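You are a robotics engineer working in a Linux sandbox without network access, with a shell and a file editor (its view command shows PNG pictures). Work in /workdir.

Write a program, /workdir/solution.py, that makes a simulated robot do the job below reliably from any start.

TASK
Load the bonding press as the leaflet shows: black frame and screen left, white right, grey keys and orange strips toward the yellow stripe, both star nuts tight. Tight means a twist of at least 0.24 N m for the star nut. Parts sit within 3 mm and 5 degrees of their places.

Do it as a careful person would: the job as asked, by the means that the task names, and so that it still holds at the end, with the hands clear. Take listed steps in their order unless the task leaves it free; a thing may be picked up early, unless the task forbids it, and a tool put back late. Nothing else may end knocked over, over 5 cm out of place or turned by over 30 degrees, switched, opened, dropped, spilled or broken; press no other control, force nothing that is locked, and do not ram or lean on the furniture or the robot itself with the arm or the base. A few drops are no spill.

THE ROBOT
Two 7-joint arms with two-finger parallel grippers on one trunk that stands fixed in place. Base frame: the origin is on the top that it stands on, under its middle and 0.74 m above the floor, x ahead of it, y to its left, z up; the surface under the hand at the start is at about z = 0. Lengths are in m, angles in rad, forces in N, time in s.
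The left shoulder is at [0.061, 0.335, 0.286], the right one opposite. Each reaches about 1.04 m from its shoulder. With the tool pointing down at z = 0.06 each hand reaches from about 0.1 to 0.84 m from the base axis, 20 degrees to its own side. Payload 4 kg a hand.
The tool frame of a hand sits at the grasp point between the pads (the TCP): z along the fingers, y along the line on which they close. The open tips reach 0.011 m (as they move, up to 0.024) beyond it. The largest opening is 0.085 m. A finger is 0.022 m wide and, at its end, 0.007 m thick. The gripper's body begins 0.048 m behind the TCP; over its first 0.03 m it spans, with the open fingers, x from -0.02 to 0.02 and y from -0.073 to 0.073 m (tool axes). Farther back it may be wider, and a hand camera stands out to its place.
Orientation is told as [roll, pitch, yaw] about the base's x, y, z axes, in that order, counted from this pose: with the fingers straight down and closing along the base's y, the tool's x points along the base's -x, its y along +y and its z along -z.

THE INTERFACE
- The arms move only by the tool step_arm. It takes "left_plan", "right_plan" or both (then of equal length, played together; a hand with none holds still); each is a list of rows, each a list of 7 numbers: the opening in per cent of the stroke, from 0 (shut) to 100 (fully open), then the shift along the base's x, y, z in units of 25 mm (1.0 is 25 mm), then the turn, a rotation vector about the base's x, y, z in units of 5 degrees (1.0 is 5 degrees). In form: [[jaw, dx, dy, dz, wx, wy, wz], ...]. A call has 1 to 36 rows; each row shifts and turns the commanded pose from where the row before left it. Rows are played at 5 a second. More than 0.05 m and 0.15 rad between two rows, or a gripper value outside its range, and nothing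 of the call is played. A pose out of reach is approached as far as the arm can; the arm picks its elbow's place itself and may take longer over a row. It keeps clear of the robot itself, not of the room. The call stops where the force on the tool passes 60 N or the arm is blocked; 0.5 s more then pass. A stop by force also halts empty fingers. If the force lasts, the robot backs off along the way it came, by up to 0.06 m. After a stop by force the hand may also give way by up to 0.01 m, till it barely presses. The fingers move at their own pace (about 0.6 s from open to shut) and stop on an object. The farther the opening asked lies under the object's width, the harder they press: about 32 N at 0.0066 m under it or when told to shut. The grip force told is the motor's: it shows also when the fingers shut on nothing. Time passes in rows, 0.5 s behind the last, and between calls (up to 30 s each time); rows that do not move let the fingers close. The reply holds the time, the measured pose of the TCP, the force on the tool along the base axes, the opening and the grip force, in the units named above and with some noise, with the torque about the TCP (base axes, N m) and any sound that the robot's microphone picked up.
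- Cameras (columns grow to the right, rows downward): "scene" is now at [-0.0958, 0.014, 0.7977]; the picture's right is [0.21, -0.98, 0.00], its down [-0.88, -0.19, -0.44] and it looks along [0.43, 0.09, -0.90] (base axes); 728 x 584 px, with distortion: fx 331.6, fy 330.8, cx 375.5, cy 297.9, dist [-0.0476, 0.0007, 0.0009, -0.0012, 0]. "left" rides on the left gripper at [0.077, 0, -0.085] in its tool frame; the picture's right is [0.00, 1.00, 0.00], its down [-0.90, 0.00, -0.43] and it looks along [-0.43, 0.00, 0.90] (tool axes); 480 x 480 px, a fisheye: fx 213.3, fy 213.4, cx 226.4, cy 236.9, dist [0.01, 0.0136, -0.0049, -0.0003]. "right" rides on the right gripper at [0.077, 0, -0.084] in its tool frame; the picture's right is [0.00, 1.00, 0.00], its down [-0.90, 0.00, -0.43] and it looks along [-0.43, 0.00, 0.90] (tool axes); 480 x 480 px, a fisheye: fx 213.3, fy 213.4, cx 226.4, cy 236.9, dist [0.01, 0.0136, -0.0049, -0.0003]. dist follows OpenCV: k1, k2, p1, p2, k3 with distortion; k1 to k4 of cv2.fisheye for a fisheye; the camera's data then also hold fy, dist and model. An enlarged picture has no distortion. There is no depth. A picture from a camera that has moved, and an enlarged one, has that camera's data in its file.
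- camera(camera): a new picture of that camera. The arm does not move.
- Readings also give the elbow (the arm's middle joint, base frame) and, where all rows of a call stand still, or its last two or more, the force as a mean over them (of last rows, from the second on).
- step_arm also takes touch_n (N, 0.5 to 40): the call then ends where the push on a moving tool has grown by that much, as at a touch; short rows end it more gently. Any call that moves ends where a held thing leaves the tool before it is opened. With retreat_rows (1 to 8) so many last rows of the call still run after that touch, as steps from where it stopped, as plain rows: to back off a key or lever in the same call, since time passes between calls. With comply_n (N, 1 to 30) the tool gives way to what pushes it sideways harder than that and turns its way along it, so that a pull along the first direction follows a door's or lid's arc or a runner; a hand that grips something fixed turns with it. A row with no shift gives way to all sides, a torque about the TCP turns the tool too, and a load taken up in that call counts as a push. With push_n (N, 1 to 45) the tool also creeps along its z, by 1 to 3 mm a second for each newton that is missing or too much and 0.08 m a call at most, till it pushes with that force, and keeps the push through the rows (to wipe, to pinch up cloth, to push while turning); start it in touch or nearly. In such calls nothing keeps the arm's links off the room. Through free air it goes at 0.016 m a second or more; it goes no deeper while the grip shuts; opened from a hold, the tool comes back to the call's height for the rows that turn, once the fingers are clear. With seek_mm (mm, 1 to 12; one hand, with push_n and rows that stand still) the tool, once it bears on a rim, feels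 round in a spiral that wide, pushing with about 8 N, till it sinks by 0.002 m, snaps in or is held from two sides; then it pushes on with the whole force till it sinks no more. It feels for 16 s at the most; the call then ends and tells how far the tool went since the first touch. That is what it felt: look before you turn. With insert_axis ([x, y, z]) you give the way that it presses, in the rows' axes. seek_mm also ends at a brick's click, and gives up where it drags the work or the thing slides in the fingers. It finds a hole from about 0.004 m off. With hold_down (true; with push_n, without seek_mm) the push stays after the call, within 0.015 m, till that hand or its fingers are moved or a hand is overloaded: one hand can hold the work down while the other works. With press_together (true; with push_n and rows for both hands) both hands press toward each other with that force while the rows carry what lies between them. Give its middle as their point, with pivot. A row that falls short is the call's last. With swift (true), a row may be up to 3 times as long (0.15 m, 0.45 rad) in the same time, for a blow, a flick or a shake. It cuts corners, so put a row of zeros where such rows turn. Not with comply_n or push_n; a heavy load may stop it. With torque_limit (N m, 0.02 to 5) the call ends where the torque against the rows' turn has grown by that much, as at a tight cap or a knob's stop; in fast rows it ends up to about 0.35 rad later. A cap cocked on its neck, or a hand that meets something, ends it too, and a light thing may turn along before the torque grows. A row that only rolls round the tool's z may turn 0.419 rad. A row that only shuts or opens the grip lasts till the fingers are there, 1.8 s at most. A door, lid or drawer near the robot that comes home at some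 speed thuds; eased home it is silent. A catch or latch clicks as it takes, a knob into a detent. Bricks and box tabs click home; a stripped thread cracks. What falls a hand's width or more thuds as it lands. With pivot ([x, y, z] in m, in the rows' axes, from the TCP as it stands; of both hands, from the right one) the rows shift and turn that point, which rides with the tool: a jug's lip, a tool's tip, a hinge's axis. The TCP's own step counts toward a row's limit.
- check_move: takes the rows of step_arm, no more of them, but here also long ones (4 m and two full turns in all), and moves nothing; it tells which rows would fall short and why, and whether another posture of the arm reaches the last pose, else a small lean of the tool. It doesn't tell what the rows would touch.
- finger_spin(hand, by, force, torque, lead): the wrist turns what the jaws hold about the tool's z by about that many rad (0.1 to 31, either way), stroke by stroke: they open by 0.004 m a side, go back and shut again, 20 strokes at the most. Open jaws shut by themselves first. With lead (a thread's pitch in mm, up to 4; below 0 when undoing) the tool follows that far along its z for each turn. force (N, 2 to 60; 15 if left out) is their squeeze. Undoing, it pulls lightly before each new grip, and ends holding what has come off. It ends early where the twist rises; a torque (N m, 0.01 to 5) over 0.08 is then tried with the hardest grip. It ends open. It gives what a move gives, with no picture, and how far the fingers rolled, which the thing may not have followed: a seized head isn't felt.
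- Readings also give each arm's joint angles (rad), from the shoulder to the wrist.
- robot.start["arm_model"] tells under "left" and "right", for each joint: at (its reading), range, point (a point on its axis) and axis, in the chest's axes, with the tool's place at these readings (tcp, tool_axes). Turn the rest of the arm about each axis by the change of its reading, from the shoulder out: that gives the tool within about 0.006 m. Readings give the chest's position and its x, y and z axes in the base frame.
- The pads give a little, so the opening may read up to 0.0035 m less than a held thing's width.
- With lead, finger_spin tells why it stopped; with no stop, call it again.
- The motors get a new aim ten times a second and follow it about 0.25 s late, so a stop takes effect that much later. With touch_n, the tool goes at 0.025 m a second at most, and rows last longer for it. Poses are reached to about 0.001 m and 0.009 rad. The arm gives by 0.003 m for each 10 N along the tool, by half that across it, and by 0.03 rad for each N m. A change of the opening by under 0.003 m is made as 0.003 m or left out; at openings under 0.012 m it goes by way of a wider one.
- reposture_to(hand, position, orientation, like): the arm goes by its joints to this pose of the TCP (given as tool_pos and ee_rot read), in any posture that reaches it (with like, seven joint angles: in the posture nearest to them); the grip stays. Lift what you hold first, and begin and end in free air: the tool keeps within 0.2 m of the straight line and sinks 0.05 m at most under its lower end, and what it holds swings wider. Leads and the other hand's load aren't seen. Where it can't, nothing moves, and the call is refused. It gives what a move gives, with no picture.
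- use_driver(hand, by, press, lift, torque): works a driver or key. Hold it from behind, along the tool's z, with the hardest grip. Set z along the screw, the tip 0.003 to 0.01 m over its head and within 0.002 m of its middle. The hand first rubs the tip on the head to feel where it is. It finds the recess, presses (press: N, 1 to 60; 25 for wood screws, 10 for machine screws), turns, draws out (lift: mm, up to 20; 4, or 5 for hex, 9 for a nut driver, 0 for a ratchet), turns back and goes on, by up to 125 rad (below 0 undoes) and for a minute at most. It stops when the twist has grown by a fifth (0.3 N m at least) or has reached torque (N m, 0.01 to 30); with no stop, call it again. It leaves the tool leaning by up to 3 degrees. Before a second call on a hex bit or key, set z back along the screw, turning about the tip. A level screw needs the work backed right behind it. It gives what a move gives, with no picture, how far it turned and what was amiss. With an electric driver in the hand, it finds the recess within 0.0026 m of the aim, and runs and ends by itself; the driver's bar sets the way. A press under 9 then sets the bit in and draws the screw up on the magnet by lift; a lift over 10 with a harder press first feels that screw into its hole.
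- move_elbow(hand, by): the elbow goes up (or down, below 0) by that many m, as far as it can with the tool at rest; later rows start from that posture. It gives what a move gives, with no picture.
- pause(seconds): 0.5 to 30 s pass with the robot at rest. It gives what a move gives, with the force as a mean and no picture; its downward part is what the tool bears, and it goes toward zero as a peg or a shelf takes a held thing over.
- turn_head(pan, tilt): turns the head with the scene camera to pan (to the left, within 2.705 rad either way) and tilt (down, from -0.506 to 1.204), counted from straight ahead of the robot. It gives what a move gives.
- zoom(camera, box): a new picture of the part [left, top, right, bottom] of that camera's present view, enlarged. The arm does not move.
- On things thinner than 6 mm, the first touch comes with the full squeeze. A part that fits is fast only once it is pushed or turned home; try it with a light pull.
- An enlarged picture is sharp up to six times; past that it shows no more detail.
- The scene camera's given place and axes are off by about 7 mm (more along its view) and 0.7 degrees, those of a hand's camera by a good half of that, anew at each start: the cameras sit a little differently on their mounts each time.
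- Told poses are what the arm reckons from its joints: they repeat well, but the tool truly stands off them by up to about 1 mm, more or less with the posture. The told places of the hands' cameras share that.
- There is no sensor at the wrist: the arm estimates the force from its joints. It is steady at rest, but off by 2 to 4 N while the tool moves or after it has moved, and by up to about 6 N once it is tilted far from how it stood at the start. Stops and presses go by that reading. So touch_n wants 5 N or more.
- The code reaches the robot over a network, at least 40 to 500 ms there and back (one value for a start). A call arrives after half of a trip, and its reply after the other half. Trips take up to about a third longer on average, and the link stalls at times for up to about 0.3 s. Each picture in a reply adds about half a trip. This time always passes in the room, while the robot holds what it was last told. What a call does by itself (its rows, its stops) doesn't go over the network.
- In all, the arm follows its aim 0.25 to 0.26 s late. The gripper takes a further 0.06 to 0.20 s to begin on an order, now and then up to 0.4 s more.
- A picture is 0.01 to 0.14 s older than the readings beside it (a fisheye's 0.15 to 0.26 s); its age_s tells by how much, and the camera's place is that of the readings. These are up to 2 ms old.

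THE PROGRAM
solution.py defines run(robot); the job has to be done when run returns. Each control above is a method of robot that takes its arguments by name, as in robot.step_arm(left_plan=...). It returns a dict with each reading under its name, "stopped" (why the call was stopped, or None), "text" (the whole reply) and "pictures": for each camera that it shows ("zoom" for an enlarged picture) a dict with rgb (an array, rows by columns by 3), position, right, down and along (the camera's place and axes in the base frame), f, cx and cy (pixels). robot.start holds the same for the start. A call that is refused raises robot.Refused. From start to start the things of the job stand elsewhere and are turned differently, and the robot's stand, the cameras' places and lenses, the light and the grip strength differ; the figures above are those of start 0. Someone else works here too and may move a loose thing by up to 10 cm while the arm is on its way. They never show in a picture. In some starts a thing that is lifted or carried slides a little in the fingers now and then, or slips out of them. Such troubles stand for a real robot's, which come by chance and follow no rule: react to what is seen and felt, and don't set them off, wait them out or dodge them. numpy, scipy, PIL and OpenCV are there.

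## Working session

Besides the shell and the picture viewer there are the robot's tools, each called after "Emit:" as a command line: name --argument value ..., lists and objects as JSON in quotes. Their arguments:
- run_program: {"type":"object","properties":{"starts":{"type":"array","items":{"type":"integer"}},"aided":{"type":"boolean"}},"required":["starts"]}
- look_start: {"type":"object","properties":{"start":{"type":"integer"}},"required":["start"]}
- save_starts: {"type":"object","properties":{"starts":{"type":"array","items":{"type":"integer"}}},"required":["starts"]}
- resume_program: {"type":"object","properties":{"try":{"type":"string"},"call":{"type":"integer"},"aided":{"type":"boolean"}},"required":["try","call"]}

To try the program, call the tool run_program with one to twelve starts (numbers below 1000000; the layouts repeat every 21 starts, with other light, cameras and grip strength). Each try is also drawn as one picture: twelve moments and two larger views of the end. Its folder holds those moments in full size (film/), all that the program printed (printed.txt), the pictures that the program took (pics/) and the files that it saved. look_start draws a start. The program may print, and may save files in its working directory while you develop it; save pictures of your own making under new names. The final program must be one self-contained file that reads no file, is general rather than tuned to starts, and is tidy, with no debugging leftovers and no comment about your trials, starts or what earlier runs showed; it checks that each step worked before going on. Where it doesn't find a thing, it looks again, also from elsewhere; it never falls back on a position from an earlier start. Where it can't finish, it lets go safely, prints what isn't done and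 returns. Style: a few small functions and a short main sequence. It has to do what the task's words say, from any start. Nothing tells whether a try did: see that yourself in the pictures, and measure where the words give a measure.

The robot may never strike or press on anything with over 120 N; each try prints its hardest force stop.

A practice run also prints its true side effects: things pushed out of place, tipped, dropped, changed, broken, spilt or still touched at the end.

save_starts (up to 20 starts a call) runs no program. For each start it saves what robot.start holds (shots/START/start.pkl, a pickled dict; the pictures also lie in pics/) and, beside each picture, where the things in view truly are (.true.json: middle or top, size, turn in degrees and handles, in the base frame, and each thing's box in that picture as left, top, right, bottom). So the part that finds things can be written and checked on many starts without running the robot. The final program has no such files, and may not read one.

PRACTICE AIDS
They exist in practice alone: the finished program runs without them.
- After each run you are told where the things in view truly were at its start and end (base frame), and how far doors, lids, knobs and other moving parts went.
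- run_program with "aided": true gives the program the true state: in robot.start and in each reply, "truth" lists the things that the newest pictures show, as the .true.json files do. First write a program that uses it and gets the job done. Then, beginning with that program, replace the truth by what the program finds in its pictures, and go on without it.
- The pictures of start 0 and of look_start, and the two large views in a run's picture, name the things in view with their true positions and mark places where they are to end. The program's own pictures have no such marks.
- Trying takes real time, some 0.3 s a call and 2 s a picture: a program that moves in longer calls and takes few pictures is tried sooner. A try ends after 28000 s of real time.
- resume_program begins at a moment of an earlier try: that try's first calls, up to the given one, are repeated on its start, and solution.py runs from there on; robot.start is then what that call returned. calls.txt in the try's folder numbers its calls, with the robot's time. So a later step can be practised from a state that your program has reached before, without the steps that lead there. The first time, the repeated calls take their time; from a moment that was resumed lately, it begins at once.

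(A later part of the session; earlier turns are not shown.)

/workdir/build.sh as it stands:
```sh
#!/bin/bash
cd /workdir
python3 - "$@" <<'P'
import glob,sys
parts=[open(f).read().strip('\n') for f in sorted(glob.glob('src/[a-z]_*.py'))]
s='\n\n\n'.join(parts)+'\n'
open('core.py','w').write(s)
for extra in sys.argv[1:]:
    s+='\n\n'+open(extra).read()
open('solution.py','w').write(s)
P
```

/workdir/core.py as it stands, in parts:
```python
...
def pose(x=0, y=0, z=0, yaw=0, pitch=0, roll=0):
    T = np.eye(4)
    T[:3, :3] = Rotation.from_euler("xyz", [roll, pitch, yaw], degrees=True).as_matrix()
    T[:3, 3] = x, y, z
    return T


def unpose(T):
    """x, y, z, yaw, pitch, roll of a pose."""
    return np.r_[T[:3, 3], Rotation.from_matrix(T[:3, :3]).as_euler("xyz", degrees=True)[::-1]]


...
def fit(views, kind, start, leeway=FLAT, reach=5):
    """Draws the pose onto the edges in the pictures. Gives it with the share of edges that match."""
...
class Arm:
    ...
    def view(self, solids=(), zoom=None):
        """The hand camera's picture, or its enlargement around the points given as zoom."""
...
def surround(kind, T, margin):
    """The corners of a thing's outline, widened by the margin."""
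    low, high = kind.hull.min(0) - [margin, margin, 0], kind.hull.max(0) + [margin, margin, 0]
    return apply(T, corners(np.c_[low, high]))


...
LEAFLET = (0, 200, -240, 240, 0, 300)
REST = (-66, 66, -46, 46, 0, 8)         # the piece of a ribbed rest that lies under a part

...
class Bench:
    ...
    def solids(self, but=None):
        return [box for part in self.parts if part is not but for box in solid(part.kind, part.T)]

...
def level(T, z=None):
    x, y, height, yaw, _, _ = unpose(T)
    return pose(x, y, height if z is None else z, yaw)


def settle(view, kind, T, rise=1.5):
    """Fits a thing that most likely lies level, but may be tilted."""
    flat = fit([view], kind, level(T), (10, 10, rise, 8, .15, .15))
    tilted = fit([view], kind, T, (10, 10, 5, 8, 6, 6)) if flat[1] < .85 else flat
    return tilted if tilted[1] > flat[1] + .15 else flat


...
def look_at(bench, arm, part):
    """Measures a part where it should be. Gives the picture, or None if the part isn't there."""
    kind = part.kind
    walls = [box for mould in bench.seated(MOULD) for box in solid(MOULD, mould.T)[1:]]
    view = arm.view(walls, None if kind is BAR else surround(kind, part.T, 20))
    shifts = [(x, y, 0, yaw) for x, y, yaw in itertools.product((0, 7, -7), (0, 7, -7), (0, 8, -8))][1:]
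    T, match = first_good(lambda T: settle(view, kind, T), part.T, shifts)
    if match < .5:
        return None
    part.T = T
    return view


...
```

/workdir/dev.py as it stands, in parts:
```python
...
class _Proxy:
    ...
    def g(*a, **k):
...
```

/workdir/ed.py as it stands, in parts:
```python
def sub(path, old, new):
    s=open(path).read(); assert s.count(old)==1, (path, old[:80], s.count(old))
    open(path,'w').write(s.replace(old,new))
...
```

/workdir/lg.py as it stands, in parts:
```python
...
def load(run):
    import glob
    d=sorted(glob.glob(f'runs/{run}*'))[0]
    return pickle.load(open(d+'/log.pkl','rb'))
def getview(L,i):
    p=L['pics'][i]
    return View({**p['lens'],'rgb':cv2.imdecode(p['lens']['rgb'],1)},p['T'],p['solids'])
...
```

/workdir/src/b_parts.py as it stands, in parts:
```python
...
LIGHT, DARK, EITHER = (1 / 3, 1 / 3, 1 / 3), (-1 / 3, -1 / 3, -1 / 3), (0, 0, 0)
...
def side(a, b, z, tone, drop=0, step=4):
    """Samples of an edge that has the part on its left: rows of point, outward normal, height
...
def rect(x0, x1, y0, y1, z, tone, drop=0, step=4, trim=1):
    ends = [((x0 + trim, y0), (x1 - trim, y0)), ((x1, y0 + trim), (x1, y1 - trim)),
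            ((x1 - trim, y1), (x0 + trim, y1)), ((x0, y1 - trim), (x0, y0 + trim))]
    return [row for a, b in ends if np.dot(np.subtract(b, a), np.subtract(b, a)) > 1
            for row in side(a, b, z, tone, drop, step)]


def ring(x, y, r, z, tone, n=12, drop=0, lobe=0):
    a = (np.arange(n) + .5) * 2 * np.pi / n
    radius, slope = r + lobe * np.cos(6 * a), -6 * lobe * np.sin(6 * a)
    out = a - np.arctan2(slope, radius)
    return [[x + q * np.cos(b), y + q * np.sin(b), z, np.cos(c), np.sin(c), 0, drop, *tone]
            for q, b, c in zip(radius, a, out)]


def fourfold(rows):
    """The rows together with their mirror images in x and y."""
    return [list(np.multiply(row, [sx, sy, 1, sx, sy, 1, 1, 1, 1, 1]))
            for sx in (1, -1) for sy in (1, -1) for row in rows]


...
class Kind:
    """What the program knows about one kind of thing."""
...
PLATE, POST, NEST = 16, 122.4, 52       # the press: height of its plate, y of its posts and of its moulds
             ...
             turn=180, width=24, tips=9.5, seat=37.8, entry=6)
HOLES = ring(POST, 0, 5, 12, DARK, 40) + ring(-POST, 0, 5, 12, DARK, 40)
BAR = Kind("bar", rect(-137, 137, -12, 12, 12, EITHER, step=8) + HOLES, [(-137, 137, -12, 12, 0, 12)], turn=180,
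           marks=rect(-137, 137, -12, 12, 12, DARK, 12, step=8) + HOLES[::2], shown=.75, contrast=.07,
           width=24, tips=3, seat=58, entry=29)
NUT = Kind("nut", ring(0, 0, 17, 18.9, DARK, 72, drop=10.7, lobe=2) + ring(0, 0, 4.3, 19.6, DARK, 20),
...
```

View /workdir/view/a.png

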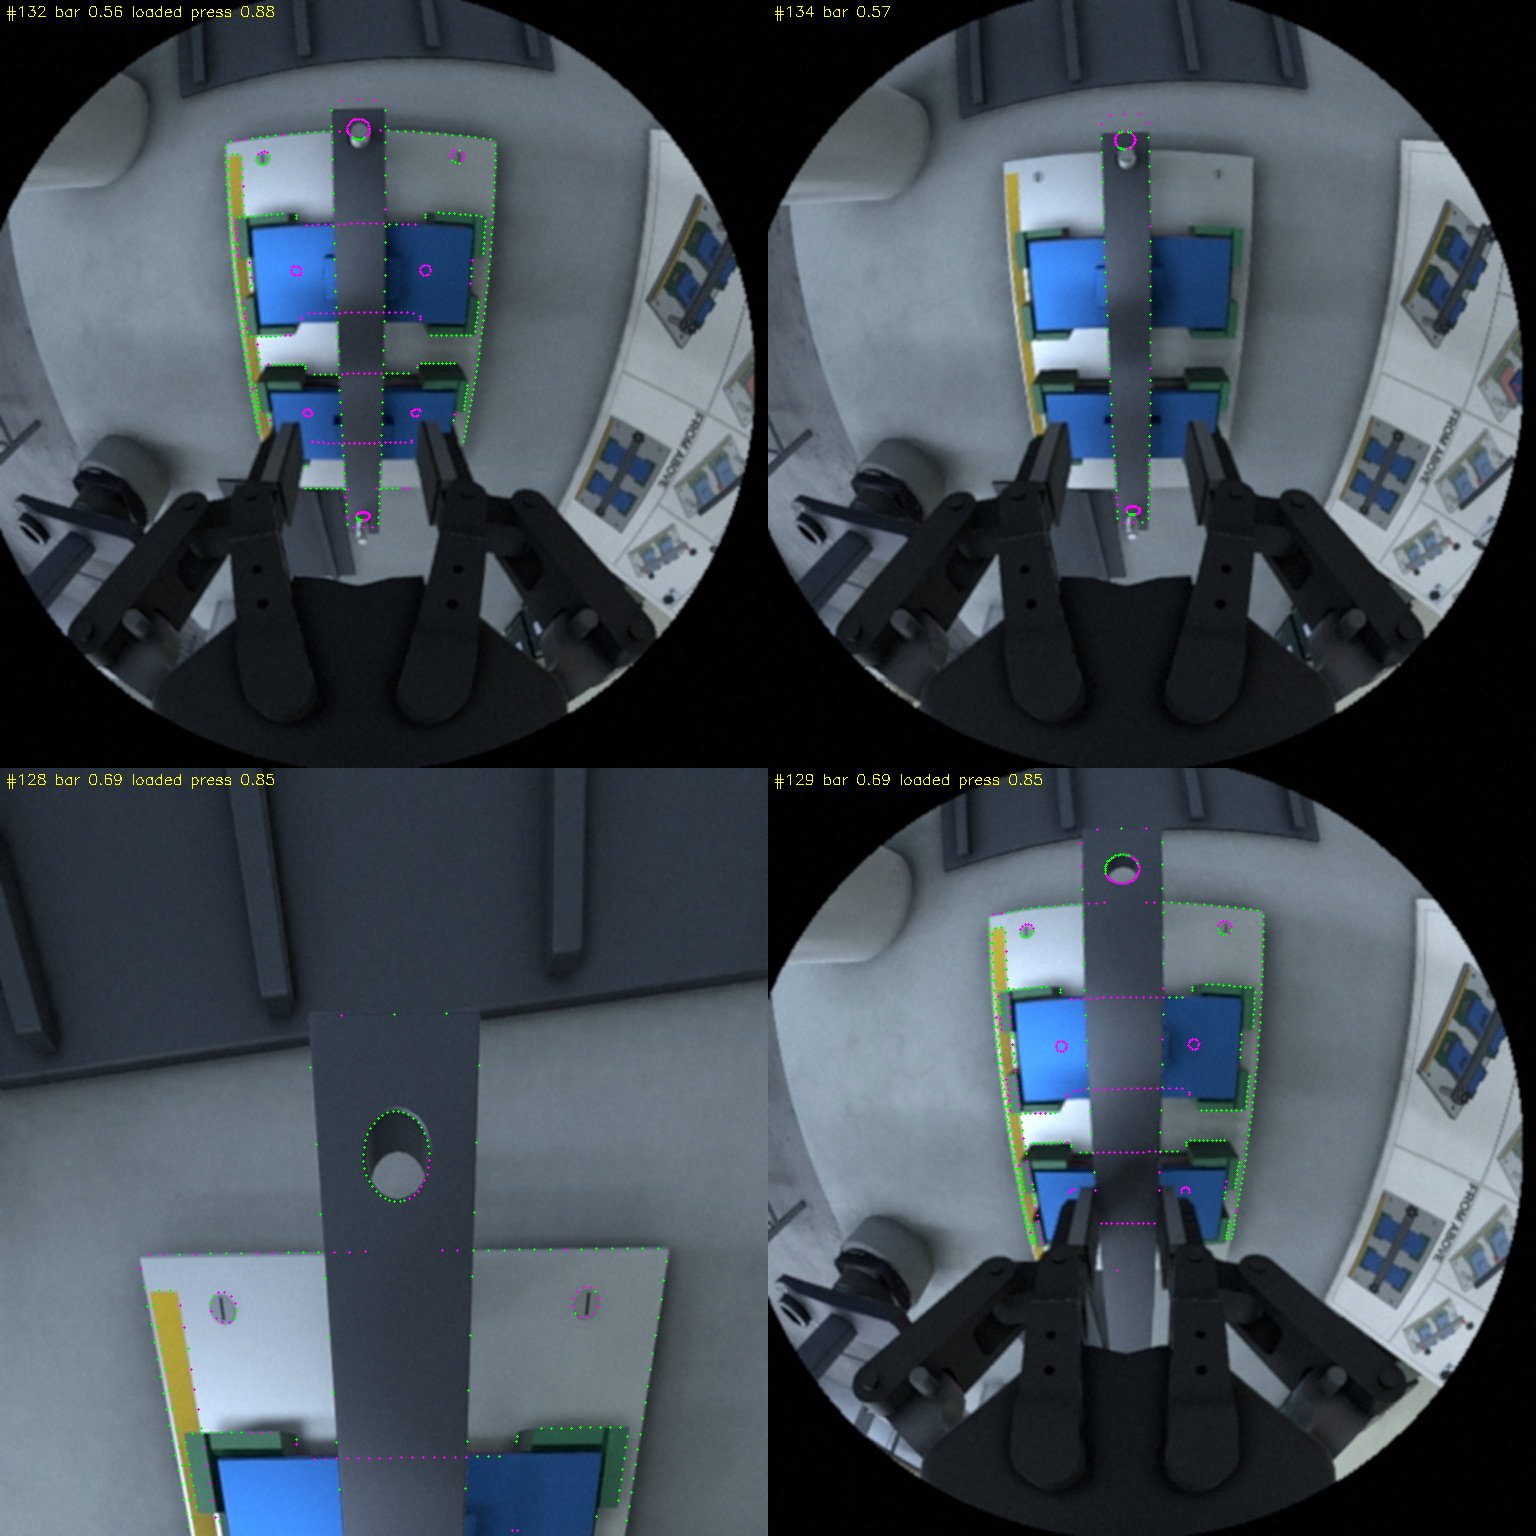

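```bash
cd /workdir && cat ed.py && cat > e1.py <<'E'
from ed import *
sub(B,'''HOLES = ring(POST, 0, 5, 12, DARK, 40) + ring(-POST, 0, 5, 12, DARK, 40)
BAR = Kind("bar", rect(-137, 137, -12, 12, 12, EITHER, step=8) + HOLES, [(-137, 137, -12, 12, 0, 12)], turn=180,
           marks=rect(-137, 137, -12, 12, 12, DARK, 12, step=8) + HOLES[::2], shown=.75, contrast=.07,
           width=24, tips=3, seat=58, entry=29)''','''HOLES = ring(POST, 0, 5, 12, DARK, 24) + ring(-POST, 0, 5, 12, DARK, 24)
BAR = Kind("bar", fourfold(side((136, 12), (0, 12), 12, EITHER, step=8) + side((137, 0), (137, 11), 12, EITHER, step=1.5)) + HOLES,
           [(-137, 137, -12, 12, 0, 12)], turn=180, marks=rect(-137, 137, -12, 12, 12, DARK, 12, step=8) + HOLES,
           shown=.7, contrast=.07, width=24, tips=3, seat=58, entry=29)''')
sub(E,'''REST = (-66''','''STUDS = [(-8, 8, y - 8, y + 8, 0, 87) for y in (POST, -POST)]
REST = (-66''')
sub(E,'''    view = arm.view(walls, None if kind is BAR else surround(kind, part.T, 20))
''','''    view = arm.view([(bench.press, box) for box in STUDS]) if kind is BAR else arm.view(walls, surround(kind, part.T, 20))
''')
E
python3 e1.py && ./build.sh dev.py && cat t9.py
```

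```text
def sub(path, old, new):
    s=open(path).read(); assert s.count(old)==1, (path, old[:80], s.count(old))
    open(path,'w').write(s.replace(old,new))
def func(path, name, new):
    import re
    s=open(path).read()
    m=re.search(r'^def '+name+r'\(.*?(?=^\S|\Z)', s[:], re.S|re.M) 
    a=s.index('\ndef '+name+'(')+1
    m=re.search(r'\n\n\n(?=\S)', s[a:]); b=a+m.start()+1 if m else len(s)
    if new.strip(): open(path,'w').write(s[:a]+new.strip('\n')+'\n'+s[b:])
    else: open(path,'w').write(s[:a]+s[b+2:])
A,B,C,D,E=('src/'+n for n in ('a_geom.py','b_parts.py','c_vision.py','d_arm.py','e_job.py'))
import re,json,glob,collections
from lg import *
# replay logged single-view fits with the present models
R=collections.defaultdict(list)
for run in sys.argv[2:]:
    L=load(run); best={}
    t=open(glob.glob(f'runs/{run}*')[0]+'/printed.txt').read()
    for f in L['fits']:
        if not re.search(sys.argv[1],f['kind']) or 'press' in f['kind']: continue
        who='look' if 'look_at' in f['who'] else 'hand' if 'in_hand' in f['who'] else 'zoom' if 'settle' in f['who'] else None
        if not who: continue
        key=(tuple(f['v']),f['kind'],who)
        if key not in best or f['q']>best[key]['q']: best[key]=f
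    for (iv,kn,who),f in best.items():
        vs=[getview(L,i) for i in iv]
        T,q=fit(vs,KINDS[kn],f['start'],f['leeway'],f['reach'])
        T2,q2=fit(vs,KINDS[kn],level(f['T']) if who!='hand' else f['T'],f['leeway'],f['reach'])
        if q2>q: T,q=T2,q2
        s=''
        if 'frame' in kn:
            o=[k for k in FRAMES if k.name!=kn][0]; s='/o%.2f'%fit(vs,o,T,f['leeway'])[1]
        R[kn,who].append((f['q'],f"{f['q']:.2f}>{q:.2f}{s}({run[-2:]}#{iv[0]})"))
for k in sorted(R): print(k,len(R[k]),' '.join(s for _,s in sorted(R[k],reverse=True)[:60]))
```

```bash
cd /workdir && cat > t12.py <<'E'
import glob,sys
from lg import *
for run in sys.argv[1:]:
    L=load(run); seen={}
    cal=[f for f in L['fits'] if 'sight' in f['who'] and f['q']>.5]
    press=level(np.median([f['T'] for f in cal],axis=0),0)
    for f in L['fits']:
        if f['kind']!='bar': continue
        who='look' if 'look_at' in f['who'] else 'hand' if 'in_hand' in f['who'] else 'zoom' if 'settle' in f['who'] else None
        if who and (tuple(f['v']),who) not in seen: seen[tuple(f['v']),who]=f
    out=[]
    for (iv,who),f in seen.items():
        vs=[getview(L,i) for i in iv]
        st=f['start']
        if who=='look':
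            vs[0].solids=[(press,b) for b in STUDS]+vs[0].solids[-13:]
            if st[2,3]>40: st=press@pose(0,2,58,90)
        T,q=settle(vs[0],BAR,st) if who!='hand' else fit(vs,BAR,st,f['leeway'],f['reach'])
        old=max((g for g in L['fits'] if g['v']==f['v'] and g['kind']=='bar'),key=lambda g:g['q'])
        d=unpose(inv(press@pose(0,0,58,90))@T)[:3] if who=='look' and st[2,3]>40 else unpose(inv(old['T'])@T)[:3]
        out.append(f"{who}{'P' if st[2,3]>40 and who=='look' else ''} {old['q']:.2f}>{q:.2f} {np.round(d,1)}")
    print(run,' | '.join(out[:16]))
E
python3 t12.py 018_start1 018_start2 018_start4 017_start3 017_start2
```

```text
018_start1 zoom 0.27>0.20 [ 0.1  0.8 -0.1] | zoom 0.30>0.32 [ 2.  -0.   1.1] | zoom 0.41>0.40 [-0.   0.1 -0.4] | zoom 0.30>0.24 [-0.   0.  -0.2] | zoom 0.24>0.25 [-0.6  0.1 -0.2] | zoom 0.35>0.22 [ 3.8  1.3 -0.7] | zoom 0.20>0.16 [-0.  -0.4 -0. ] | zoom 0.94>0.88 [-0.1  0.6  1.1] | look 0.83>0.83 [0.4 0.1 0.6] | look 0.77>0.81 [ 0.1 -0.1  0.6] | look 0.78>0.82 [ 0.  0. -0.] | look 0.80>0.89 [ 0.3 -0.1 -0.1] | look 0.70>0.73 [ 0.  -0.2  0.5] | look 0.78>0.79 [ 0.2 -0.   0.7] | hand 0.69>0.66 [0.1 0.2 0.2] | hand 0.71>0.80 [-0.  -0.  -0.3]
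018_start2 zoom 0.24>0.20 [-0.1 -0.5  0.7] | zoom 0.23>0.21 [-0.5 -0.3  0.8] | zoom 0.24>0.21 [0.  0.7 0.5] | zoom 0.50>0.50 [-0.8 -2.9  1.7] | zoom 0.68>0.69 [-0.3  0.  -0.2] | look 0.68>0.68 [ 0.1 -0.1  1.2] | look 0.76>0.82 [ 0.3 -0.1  0. ] | hand 0.88>0.87 [ 0.3  0.  -0.3] | hand 0.83>0.87 [ 0.2  0.1 -0.3] | lookP 0.59>0.77 [-0.6  0.6  0.5] | lookP 0.68>0.75 [-0.9  0.1  0.3] | lookP 0.68>0.55 [-0.8  0.4  0.4] | lookP 0.69>0.55 [-0.5  0.3  0.5]
018_start4 zoom 0.27>0.26 [-1.4  1.8  1.9] | zoom 0.30>0.23 [ 0.1 -0.3 -0.1] | zoom 0.18>0.23 [-0.3 -0.1  0.8] | zoom 0.20>0.14 [ 0.1 -0.5  0.2] | zoom 0.63>0.57 [-3.2  0.5  2. ] | look 0.74>0.71 [-0.5 -0.   0.7] | look 0.77>0.81 [ 0.4 -0.3  1.5] | hand 0.77>0.81 [-0.1  0.  -0. ] | hand 0.80>0.84 [-0.1 -0.  -0.1] | lookP 0.63>0.78 [-1.3  0.3  0.6] | lookP 0.56>0.75 [-1.3  0.2  0.2] | lookP 0.64>0.57 [-0.6 -0.   0.8] | lookP 0.63>0.57 [-0.6  0.1  0.8]
017_start3 zoom 0.82>0.87 [1.4 0.1 0.9] | look 0.87>0.86 [ 0.1  0.1 -0.1] | look 0.90>0.84 [0.1 0.  0.2] | hand 0.72>0.73 [-0.2  0.1 -0.1] | hand 0.75>0.77 [-0.4 -0.  -0.3] | lookP 0.69>0.82 [ 0.7 -0.5  0. ]
017_start2 zoom 0.27>0.20 [-0.5  0.4  0.1] | zoom 0.44>0.34 [5.1 1.3 4.9] | zoom 0.68>0.70 [ 0.2 -0.2 -0.3] | look 0.69>0.67 [ 1.6 -0.1  3.5] | look 0.19>0.19 [ 0.1 -0.1 -0.1] | zoom 0.85>0.82 [-0.3  0.1  0.4] | look 0.77>0.76 [-0.2 -0.   0.2] | look 0.78>0.85 [ 0.1 -0.   0.4] | hand 0.88>0.90 [ 0.3  0.  -0.3] | hand 0.89>0.93 [ 0.3 -0.  -0.1] | lookP 0.55>0.73 [-0.6 -0.1  0.4] | lookP 0.58>0.71 [-0.1 -0.2  0.1] | lookP 0.68>0.61 [-0.2 -0.3  0. ] | lookP 0.67>0.58 [-0.1 -0.2  0.1]
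```

Emit:
run_program --starts '[1,5,6,7,8,9]' --aided true

```text
start 1: the program ran to its end; ended at 1384 s after 662 calls; force stops 0; side effects: none; picture: runs/019_start1/film.png
truly, at the start (base frame, m): alignment mould middle [0.201, 0.632, 0.014], turned -123.0 degrees; black phone frame middle [0.19, 0.382, 0.017], turned -85.0 degrees; black front screen middle [0.327, 0.489, 0.016], turned 95.0 degrees; silicone pad middle [0.176, -0.038, 0.017], turned -86.0 degrees; pressure block middle [0.355, -0.056, 0.01], turned -102.0 degrees; alignment mould middle [0.222, -0.328, 0.014], turned -114.0 degrees; white phone frame middle [0.182, 0.475, 0.017], turned 95.0 degrees; white front screen middle [0.336, 0.395, 0.016], turned -85.0 degrees; silicone pad middle [0.183, -0.131, 0.017], turned -86.0 degrees; pressure block middle [0.373, -0.182, 0.01], turned -100.0 degrees; bridge bar middle [0.363, 0.168, 0.006], turned -92.0 degrees; star nut middle [0.453, 0.5, 0.01], turned -30.0 degrees; star nut middle [0.48, -0.158, 0.01], turned -73.0 degrees; sealed ampelvo carton middle [0.611, 0.46, 0.051], turned -92.0 degrees; sealed ampelvo carton middle [0.619, 0.59, 0.051], turned -88.0 degrees; sealed ampelvo carton middle [0.615, 0.715, 0.051], turned -90.0 degrees
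truly, at the end (base frame, m): alignment mould middle [0.258, 0.202, 0.03], turned 90.0 degrees; black phone frame middle [0.258, 0.202, 0.027], turned -90.0 degrees; black front screen middle [0.258, 0.202, 0.031], turned -90.0 degrees; silicone pad middle [0.258, 0.202, 0.035], turned -90.0 degrees; pressure block middle [0.257, 0.202, 0.048], turned -90.0 degrees; alignment mould middle [0.258, 0.098, 0.03], turned -90.0 degrees; white phone frame middle [0.258, 0.098, 0.027], turned -90.0 degrees; white front screen middle [0.258, 0.099, 0.031], turned -90.0 degrees; silicone pad middle [0.259, 0.098, 0.035], turned -90.0 degrees; pressure block middle [0.259, 0.098, 0.048], turned -90.0 degrees; bridge bar middle [0.258, 0.151, 0.064], turned -90.0 degrees; star nut middle [0.258, 0.272, 0.08], turned -63.0 degrees; star nut middle [0.258, 0.028, 0.08], turned -64.0 degrees; ribbed screen rest middle [0.256, 0.435, 0.007], turned -85.0 degrees; sealed ampelvo carton middle [0.619, 0.59, 0.051], turned -88.0 degrees; sealed cragfil carton middle [0.617, -0.285, 0.052], turned -93.0 degrees
0.0278, 0.1031] [1.564, 0.597, 0.726, 1.937, -0.536, 0.819, -2.979] [-0.1, 0.09, -0.01] None
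   SPIN [1358.9, 645] 7.4 5 [0.258, 0.0277, 0.1018] [1.025, 0.52, -0.045, 1.918, 0.026, 0.712, -0.824] [-0.17, -0.35, -0.09] the twist at the wrist rose to the torque asked for
      jaws 0: width 35.1 squeeze 28.4 z 101.9 F [1.9, -1.6, -0.4] tq before -0.25
      jaws 48: width 48.0 squeeze 0.1 z 101.7 F [-1.0, 0.5, -0.9] tq before 0.38
 [653] resists -> True q=0.75/10 #166 truth [258  28  80] -64.0 t0 [29.8, 29.9, 29.9, 29.9, 25.7, 25.7, 25.6, 25.6]
      jaws 42: width 42.0 squeeze 0.0 z 101.7 F [-1.0, 0.5, -0.8] tq before -0.05
 [658] look_at <nut [257.52  27.04  69.84  85.59   0.    -0.01]> -> view q=0.73/2 #167 truth [258  28  80] -64.0 t0
 [660] sight -> [257.88 149.81   0.06   0.25  -0.     0.01] q=0.81/1 #167
 [660] inspect -> seated truth [258  28  80] -64.0 t0 lies [-0.9  -0.36 -0.21 25.34 -0.   -0.01]
The press is loaded and both nuts are tight.
END [1383.5, 662] real 575 s cpu 29

start 5: the program ran to its end; ended at 949 s after 710 calls; force stops 0; side effects: none; picture: runs/019_start5/film.png
truly, at the start (base frame, m): alignment mould middle [0.179, 0.524, 0.014], turned -146.0 degrees; black phone frame middle [0.215, 0.259, 0.017], turned -90.0 degrees; black front screen middle [0.36, 0.354, 0.016], turned 90.0 degrees; silicone pad middle [0.219, -0.162, 0.017], turned -101.0 degrees; pressure block middle [0.446, -0.073, 0.01], turned -9.0 degrees; alignment mould middle [0.251, -0.442, 0.014], turned -42.0 degrees; white phone frame middle [0.214, 0.353, 0.017], turned 90.0 degrees; white front screen middle [0.361, 0.26, 0.016], turned -90.0 degrees; silicone pad middle [0.202, -0.254, 0.017], turned -101.0 degrees; pressure block middle [0.428, -0.245, 0.01], turned -101.0 degrees; bridge bar middle [0.372, 0.057, 0.006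], turned -88.0 degrees; star nut middle [0.455, 0.508, 0.01], turned 151.0 degrees; star nut middle [0.37, -0.367, 0.01], turned -73.0 degrees; ribbed screen rest middle [0.284, 0.307, 0.007], turned -90.0 degrees; ribbed mat rest middle [0.211, -0.208, 0.007], turned -101.0 degrees; press leaflet middle [0.612, 0.063, 0.133], turned -93.0 degrees
truly, at the end (base frame, m): alignment mould middle [0.258, 0.102, 0.03], turned 90.0 degrees; black phone frame middle [0.258, 0.101, 0.027], turned -90.0 degrees; black front screen middle [0.258, 0.102, 0.031], turned -90.0 degrees; silicone pad middle [0.259, 0.101, 0.035], turned -90.0 degrees; pressure block middle [0.259, 0.102, 0.047], turned 90.0 degrees; alignment mould middle [0.258, -0.002, 0.03], turned -90.0 degrees; white phone frame middle [0.258, -0.002, 0.027], turned -90.0 degrees; white front screen middle [0.258, -0.001, 0.031], turned -90.0 degrees; silicone pad middle [0.259, -0.001, 0.035], turned -90.0 degrees; pressure block middle [0.258, -0.001, 0.048], turned -90.0 degrees; bridge bar middle [0.372, 0.057, 0.006], turned -88.0 degrees; star nut middle [0.455, 0.508, 0.01], turned 151.0 degrees; star nut middle [0.37, -0.367, 0.01], turned -73.0 degrees; ribbed screen rest middle [0.284, 0.307, 0.007], turned -90.0 degrees; ribbed mat rest middle [0.211, -0.208, 0.007], turned -101.0 degrees; sealed cragfil carton middle [0.617, -0.385, 0.052], turned -93.0 degrees
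idth 24.0 squeeze 41.1 z 33.9 F [-3.0, 0.2, -0.3] tq before 0.09
 [560] grasp -> True
 [567] in_hand -> [[   0.06    0.66   32.94  179.98    0.36 -179.81], [view, view]] q=0.79/1 #167
 [567] sight -> [258.57  50.07   0.1   -0.14   0.01   0.02] q=0.86/1 #167
 [572] in_hand -> [[  -0.3     0.52   33.09  179.98    0.11 -179.73], [view, view]] q=1.00/1 #169
 [572] sight -> [258.7   49.8    0.17  -0.18   0.01   0.04] q=0.87/1 #169
 [574] bear_down -> True short 0.6
 [574] set_in -> True
      jaws 32: width 32.4 squeeze 0.0 z 71.8 F [0.9, 0.9, -0.2] tq before 0.07
 [579] look_at <block [257.99  -1.2   37.9  179.73  -0.    -0.01]> -> view q=0.96/1 #171 truth [258  -1  48] -90.0 t0
 [581] sight -> [258.92  50.23   0.1   -0.16   0.     0.03] q=0.92/1 #171
 [581] inspect -> seated truth [258  -1  48] -90.0 t0 lies [-0.79  0.6   0.03 -0.11  0.   -0.02]
== bar 0 at call [800.1, 581]
Stopped: the bar wasn't found. Not done: bar (across), nut (left), nut (right)
END [949.2, 710] real 435 s cpu 41

start 6: the program ran to its end; ended at 1501 s after 794 calls; force stops 0; side effects: none; picture: runs/019_start6/film.png
truly, at the start (base frame, m): alignment mould middle [0.176, 0.649, 0.014], turned 106.0 degrees; black phone frame middle [0.213, 0.385, 0.017], turned -88.0 degrees; black front screen middle [0.356, 0.484, 0.016], turned 92.0 degrees; silicone pad middle [0.197, -0.099, 0.017], turned -103.0 degrees; pressure block middle [0.347, -0.082, 0.01], turned -92.0 degrees; alignment mould middle [0.249, -0.365, 0.014], turned -161.0 degrees; white phone frame middle [0.21, 0.479, 0.017], turned 92.0 degrees; white front screen middle [0.359, 0.39, 0.016], turned -88.0 degrees; silicone pad middle [0.177, -0.19, 0.017], turned -103.0 degrees; pressure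 block middle [0.368, -0.217, 0.01], turned -89.0 degrees; bridge bar middle [0.37, 0.145, 0.006], turned -92.0 degrees; star nut middle [0.398, 0.641, 0.01], turned -101.0 degrees; star nut middle [0.436, -0.309, 0.01], turned -4.0 degrees; ribbed screen rest middle [0.282, 0.434, 0.007], turned -88.0 degrees; sealed ampelvo carton middle [0.611, 0.46, 0.051], turned -92.0 degrees; press leaflet middle [0.61, 0.17, 0.133], turned -93.0 degrees
truly, at the end (base frame, m): alignment mould middle [0.258, 0.202, 0.03], turned 90.0 degrees; black phone frame middle [0.257, 0.201, 0.027], turned -90.0 degrees; black front screen middle [0.258, 0.202, 0.031], turned -90.0 degrees; silicone pad middle [0.257, 0.203, 0.035], turned -90.0 degrees; pressure block middle [0.257, 0.202, 0.048], turned -90.0 degrees; alignment mould middle [0.258, 0.098, 0.03], turned -90.0 degrees; white phone frame middle [0.258, 0.098, 0.027], turned -90.0 degrees; white front screen middle [0.258, 0.098, 0.031], turned -90.0 degrees; silicone pad middle [0.259, 0.099, 0.035], turned -90.0 degrees; pressure block middle [0.259, 0.098, 0.048], turned -90.0 degrees; bridge bar middle [0.258, 0.149, 0.064], turned -90.0 degrees; star nut middle [0.258, 0.272, 0.08], turned 176.0 degrees; star nut middle [0.258, 0.028, 0.08], turned -3.0 degrees; ribbed screen rest middle [0.282, 0.434, 0.007], turned -88.0 degrees; ribbed mat rest middle [0.187, -0.145, 0.007], turned -103.0 degrees; sealed cragfil carton middle [0.617, -0.285, 0.052], turned -93.0 degrees
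.1043] [1.611, 0.613, 0.82, 1.957, -0.628, 0.838, -3.051] [-0.07, 0.08, -0.09] None
   SPIN [1477.4, 777] 10.542 6 [0.2588, 0.0272, 0.1026] [1.082, 0.511, 0.045, 1.932, -0.056, 0.7, -0.77] [-0.18, -0.19, -0.01] the twist at the wrist rose to the torque asked for
      jaws 0: width 34.9 squeeze 31.9 z 103.1 F [-0.9, 1.5, -1.2] tq before -0.07
      jaws 48: width 48.0 squeeze 0.0 z 102.8 F [-0.6, 0.3, -1.5] tq before 0.35
 [785] resists -> True q=0.81/10 #223 truth [258  28  80] -3.0 t0 [28.8, 28.8, 28.9, 28.9, 28.9, 27.5, 27.5, 27.5, 27.4, 27.5]
      jaws 42: width 41.9 squeeze 0.1 z 102.7 F [-0.7, 0.5, -1.4] tq before 0.1
 [790] look_at <nut [258.04  26.79  70.16  87.44  -0.01  -0.01]> -> view q=0.90/1 #224 truth [258  28  80] -3.0 t0
 [792] sight -> [257.52 149.71   0.15   0.35   0.     0.  ] q=0.82/1 #224
 [792] inspect -> seated truth [258  28  80] -3.0 t0 lies [-0.24 -0.52  0.02 27.09 -0.02 -0.  ]
The press is loaded and both nuts are tight.
END [1500.6, 794] real 627 s cpu 36

start 7: the program ran to its end; ended at 1355 s after 613 calls; force stops 0; side effects: none; picture: runs/019_start7/film.png
truly, at the start (base frame, m): alignment mould middle [0.225, 0.314, 0.014], turned 82.0 degrees; black phone frame middle [0.152, 0.044, 0.017], turned -85.0 degrees; black front screen middle [0.29, 0.149, 0.016], turned 95.0 degrees; silicone pad middle [0.203, -0.374, 0.017], turned -85.0 degrees; pressure block middle [0.36, -0.351, 0.01], turned 100.0 degrees; alignment mould middle [0.183, -0.622, 0.014], turned 60.0 degrees; white phone frame middle [0.145, 0.138, 0.017], turned 95.0 degrees; white front screen middle [0.298, 0.056, 0.016], turned -85.0 degrees; silicone pad middle [0.212, -0.467, 0.017], turned -85.0 degrees; pressure block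 middle [0.457, -0.468, 0.01], turned -87.0 degrees; bridge bar middle [0.418, -0.159, 0.006], turned -104.0 degrees; star nut middle [0.366, 0.298, 0.01], turned -114.0 degrees; star nut middle [0.399, -0.598, 0.01], turned 140.0 degrees; press leaflet middle [0.596, -0.147, 0.133], turned -86.0 degrees; sealed cragfil carton middle [0.617, -0.585, 0.052], turned -92.0 degrees; sealed cragfil carton middle [0.621, -0.455, 0.052], turned -89.0 degrees
truly, at the end (base frame, m): alignment mould middle [0.258, -0.098, 0.03], turned 90.0 degrees; black phone frame middle [0.259, -0.098, 0.027], turned -90.0 degrees; black front screen middle [0.259, -0.098, 0.031], turned -90.0 degrees; silicone pad middle [0.259, -0.098, 0.035], turned -90.0 degrees; pressure block middle [0.258, -0.099, 0.048], turned 90.0 degrees; alignment mould middle [0.258, -0.202, 0.03], turned 90.0 degrees; white phone frame middle [0.259, -0.202, 0.027], turned -90.0 degrees; white front screen middle [0.259, -0.202, 0.031], turned -90.0 degrees; silicone pad middle [0.259, -0.202, 0.035], turned -90.0 degrees; pressure block middle [0.258, -0.201, 0.048], turned 90.0 degrees; bridge bar middle [0.258, -0.151, 0.064], turned -90.0 degrees; star nut middle [0.258, -0.028, 0.08], turned 166.0 degrees; star nut middle [0.258, -0.272, 0.08], turned 106.0 degrees; ribbed mat rest middle [0.208, -0.42, 0.007], turned -85.0 degrees; ribbed screen rest middle [0.218, 0.096, 0.007], turned -85.0 degrees; sealed cragfil carton middle [0.617, -0.585, 0.052], turned -92.0 degrees
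 1.201, 0.155] [0.01, 0.37, 0.26] the twist at the wrist rose to the torque asked for
      jaws 0: width 34.8 squeeze 42.7 z 103.7 F [0.8, 0.3, -0.1] tq before 0.17
      jaws 48: width 47.5 squeeze 0.1 z 103.6 F [1.3, -0.6, 0.0] tq before 0.47
      jaws 0: width 34.8 squeeze 42.3 z 103.6 F [2.0, -0.1, 1.2] tq before 0.34
      jaws 48: width 48.0 squeeze 0.0 z 104.5 F [2.2, -1.2, -0.9] tq before 0.63
 [604] resists -> True q=0.77/15 #156 truth [ 258 -272   80] 106.0 t0 [31.9, 31.9, 31.9, 32.0, 20.2, 20.1, 20.1, 15.9, 15.9]
      jaws 42: width 42.0 squeeze 0.1 z 104.4 F [2.2, -1.2, -1.0] tq before 0.18
 [609] look_at <nut [ 258.78 -271.38   70.47   15.81    0.01   -0.01]> -> view q=0.78/2 #157 truth [ 258 -272   80] 106.0 t0
 [611] sight -> [ 258.4  -149.42    0.7    -0.03    0.     -0.01] q=0.79/1 #157
 [611] inspect -> seated truth [ 258 -272   80] 106.0 t0 lies [ 0.44  0.42 -0.26 15.84 -0.   -0.  ]
The press is loaded and both nuts are tight.
END [1354.4, 613] real 539 s cpu 23

start 8: the program ran to its end; ended at 1389 s after 741 calls; force stops 0; side effects: none; picture: runs/019_start8/film.png
truly, at the start (base frame, m): alignment mould middle [0.292, 0.336, 0.014], turned -157.0 degrees; black phone frame middle [0.139, 0.058, 0.017], turned -91.0 degrees; black front screen middle [0.286, 0.15, 0.016], turned 89.0 degrees; silicone pad middle [0.201, -0.385, 0.017], turned -93.0 degrees; pressure block middle [0.38, -0.674, 0.01], turned 116.0 degrees; alignment mould middle [0.079, -0.65, 0.014], turned 50.0 degrees; white phone frame middle [0.141, 0.152, 0.017], turned 89.0 degrees; white front screen middle [0.285, 0.056, 0.016], turned -91.0 degrees; silicone pad middle [0.196, -0.479, 0.017], turned -93.0 degrees; pressure block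 middle [0.358, -0.447, 0.01], turned -77.0 degrees; bridge bar middle [0.398, -0.106, 0.006], turned -90.0 degrees; star nut middle [0.404, 0.279, 0.01], turned -30.0 degrees; star nut middle [0.314, -0.569, 0.01], turned -168.0 degrees; press leaflet middle [0.552, -0.156, 0.133], turned -85.0 degrees; sealed ampelvo carton middle [0.611, 0.16, 0.051], turned -91.0 degrees; sealed cragfil carton middle [0.621, -0.455, 0.052], turned -89.0 degrees
truly, at the end (base frame, m): alignment mould middle [0.258, -0.098, 0.03], turned 90.0 degrees; black phone frame middle [0.258, -0.098, 0.027], turned -90.0 degrees; black front screen middle [0.258, -0.098, 0.031], turned -90.0 degrees; silicone pad middle [0.259, -0.097, 0.035], turned -90.0 degrees; pressure block middle [0.258, -0.202, 0.048], turned -90.0 degrees; alignment mould middle [0.258, -0.201, 0.03], turned 90.0 degrees; white phone frame middle [0.258, -0.202, 0.027], turned -90.0 degrees; white front screen middle [0.258, -0.201, 0.031], turned -90.0 degrees; silicone pad middle [0.259, -0.201, 0.035], turned -90.0 degrees; pressure block middle [0.259, -0.097, 0.048], turned -90.0 degrees; bridge bar middle [0.258, -0.151, 0.064], turned -90.0 degrees; star nut middle [0.258, -0.028, 0.08], turned -125.0 degrees; star nut middle [0.258, -0.272, 0.08], turned 168.0 degrees; ribbed mat rest middle [0.198, -0.432, 0.007], turned -93.0 degrees; ribbed screen rest middle [0.21, 0.104, 0.007], turned -91.0 degrees; sealed cragfil carton middle [0.617, -0.585, 0.052], turned -92.0 degrees
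01.4 F [-0.8, 0.5, -0.7] tq before 0.61
      jaws 0: width 34.6 squeeze 42.8 z 101.5 F [-1.0, 1.4, 1.2] tq before 0.01
      jaws 48: width 48.3 squeeze 0.1 z 101.3 F [-1.0, 1.5, -1.9] tq before 0.04
      jaws 0: width 34.6 squeeze 42.5 z 101.3 F [-1.6, 1.5, -2.2] tq before -0.11
      jaws 48: width 48.3 squeeze 0.0 z 100.9 F [-0.6, 0.1, -1.3] tq before 0.15
 [732] resists -> True q=0.79/20 #192 truth [ 258 -272   80] 168.0 t0 [33.2, 33.2, 33.3, 33.3, 26.0, 26.0, 26.1, 26.1, 18.9, 18.9, 18.9, 17.9, 17.9, 17.9, 17.9, 17.9]
      jaws 42: width 41.6 squeeze 0.1 z 100.9 F [-0.7, 0.1, -1.2] tq before -0.03
 [737] look_at <nut [ 258.34 -271.8    69.82 -101.98   -0.01   -0.01]> -> view q=0.94/1 #193 truth [ 258 -272   80] 168.0 t0
 [739] sight -> [ 258.09 -149.83    0.5    -0.16    0.01    0.01] q=0.75/1 #193
 [739] inspect -> seated truth [ 258 -272   80] 168.0 t0 lies [ 0.58  0.44 -0.66 18.18  0.01 -0.02]
The press is loaded and both nuts are tight.
END [1389.3, 741] real 586 s cpu 44

start 9: the program ran to its end; ended at 1285 s after 578 calls; force stops 0; side effects: none; picture: runs/019_start9/film.png
truly, at the start (base frame, m): alignment mould middle [0.207, 0.413, 0.014], turned 176.0 degrees; black phone frame middle [0.205, 0.165, 0.017], turned -86.0 degrees; black front screen middle [0.344, 0.268, 0.016], turned 94.0 degrees; silicone pad middle [0.193, -0.278, 0.017], turned -82.0 degrees; pressure block middle [0.407, -0.268, 0.01], turned -97.0 degrees; alignment mould middle [0.228, -0.546, 0.014], turned 165.0 degrees; white phone frame middle [0.199, 0.258, 0.017], turned 94.0 degrees; white front screen middle [0.351, 0.174, 0.016], turned -86.0 degrees; silicone pad middle [0.207, -0.371, 0.017], turned -82.0 degrees; pressure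 block middle [0.368, -0.356, 0.01], turned -96.0 degrees; bridge bar middle [0.415, -0.05, 0.006], turned -91.0 degrees; star nut middle [0.325, 0.367, 0.01], turned 113.0 degrees; star nut middle [0.35, -0.502, 0.01], turned -141.0 degrees; press leaflet middle [0.601, -0.056, 0.133], turned -86.0 degrees; sealed cragfil carton middle [0.617, -0.485, 0.052], turned -92.0 degrees; sealed cragfil carton middle [0.621, -0.355, 0.052], turned -89.0 degrees
truly, at the end (base frame, m): alignment mould middle [0.258, 0.002, 0.03], turned 90.0 degrees; black phone frame middle [0.258, 0.002, 0.027], turned -90.0 degrees; black front screen middle [0.258, 0.002, 0.031], turned -90.0 degrees; silicone pad middle [0.259, 0.001, 0.035], turned -90.0 degrees; pressure block middle [0.258, 0.002, 0.048], turned -90.0 degrees; alignment mould middle [0.258, -0.102, 0.03], turned -90.0 degrees; white phone frame middle [0.259, -0.102, 0.027], turned -90.0 degrees; white front screen middle [0.259, -0.102, 0.031], turned -90.0 degrees; silicone pad middle [0.259, -0.101, 0.035], turned -90.0 degrees; pressure block middle [0.258, -0.101, 0.048], turned -90.0 degrees; bridge bar middle [0.258, -0.049, 0.064], turned -90.0 degrees; star nut middle [0.258, 0.072, 0.08], turned -8.0 degrees; star nut middle [0.258, -0.172, 0.08], turned -130.0 degrees; ribbed screen rest middle [0.272, 0.216, 0.007], turned -86.0 degrees; ribbed mat rest middle [0.2, -0.324, 0.007], turned -82.0 degrees; sealed cragfil carton middle [0.617, -0.485, 0.052], turned -92.0 degrees
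eze 0.0 z 101.4 F [-0.6, -1.7, -0.8] tq before 0.15
      jaws 0: width 33.9 squeeze 45.0 z 101.4 F [2.7, -1.1, -1.2] tq before -0.27
      jaws 48: width 47.6 squeeze 0.1 z 101.6 F [-1.2, -0.8, -0.4] tq before 0.19
      jaws 0: width 34.7 squeeze 45.0 z 101.6 F [0.5, -1.1, -0.4] tq before -0.11
      jaws 48: width 47.6 squeeze 0.1 z 101.6 F [0.2, -1.7, -0.7] tq before 0.11
 [568] resists -> True q=0.77/20 #148 truth [ 258 -172   80] -130.0 t0 [35.7, 35.7, 35.8, 35.8, 27.2, 27.2, 27.2, 20.2, 20.2, 20.2, 20.2, 19.6, 19.6, 19.6]
      jaws 42: width 41.7 squeeze 0.0 z 101.6 F [0.2, -1.6, -0.6] tq before -0.22
 [573] look_at <nut [ 257.36 -170.87   70.02 -160.44   -0.01    0.01]> -> view q=0.80/2 #149 truth [ 258 -172   80] -130.0 t0
 [575] sight -> [257.12 -48.83   0.44  -0.08  -0.    -0.01] q=0.81/1 #149
 [575] inspect -> seated truth [ 258 -172   80] -130.0 t0 lies [ 0.41  0.36 -0.44 19.64  0.01 -0.01]
The press is loaded and both nuts are tight.
END [1284.5, 578] real 522 s cpu 23
```

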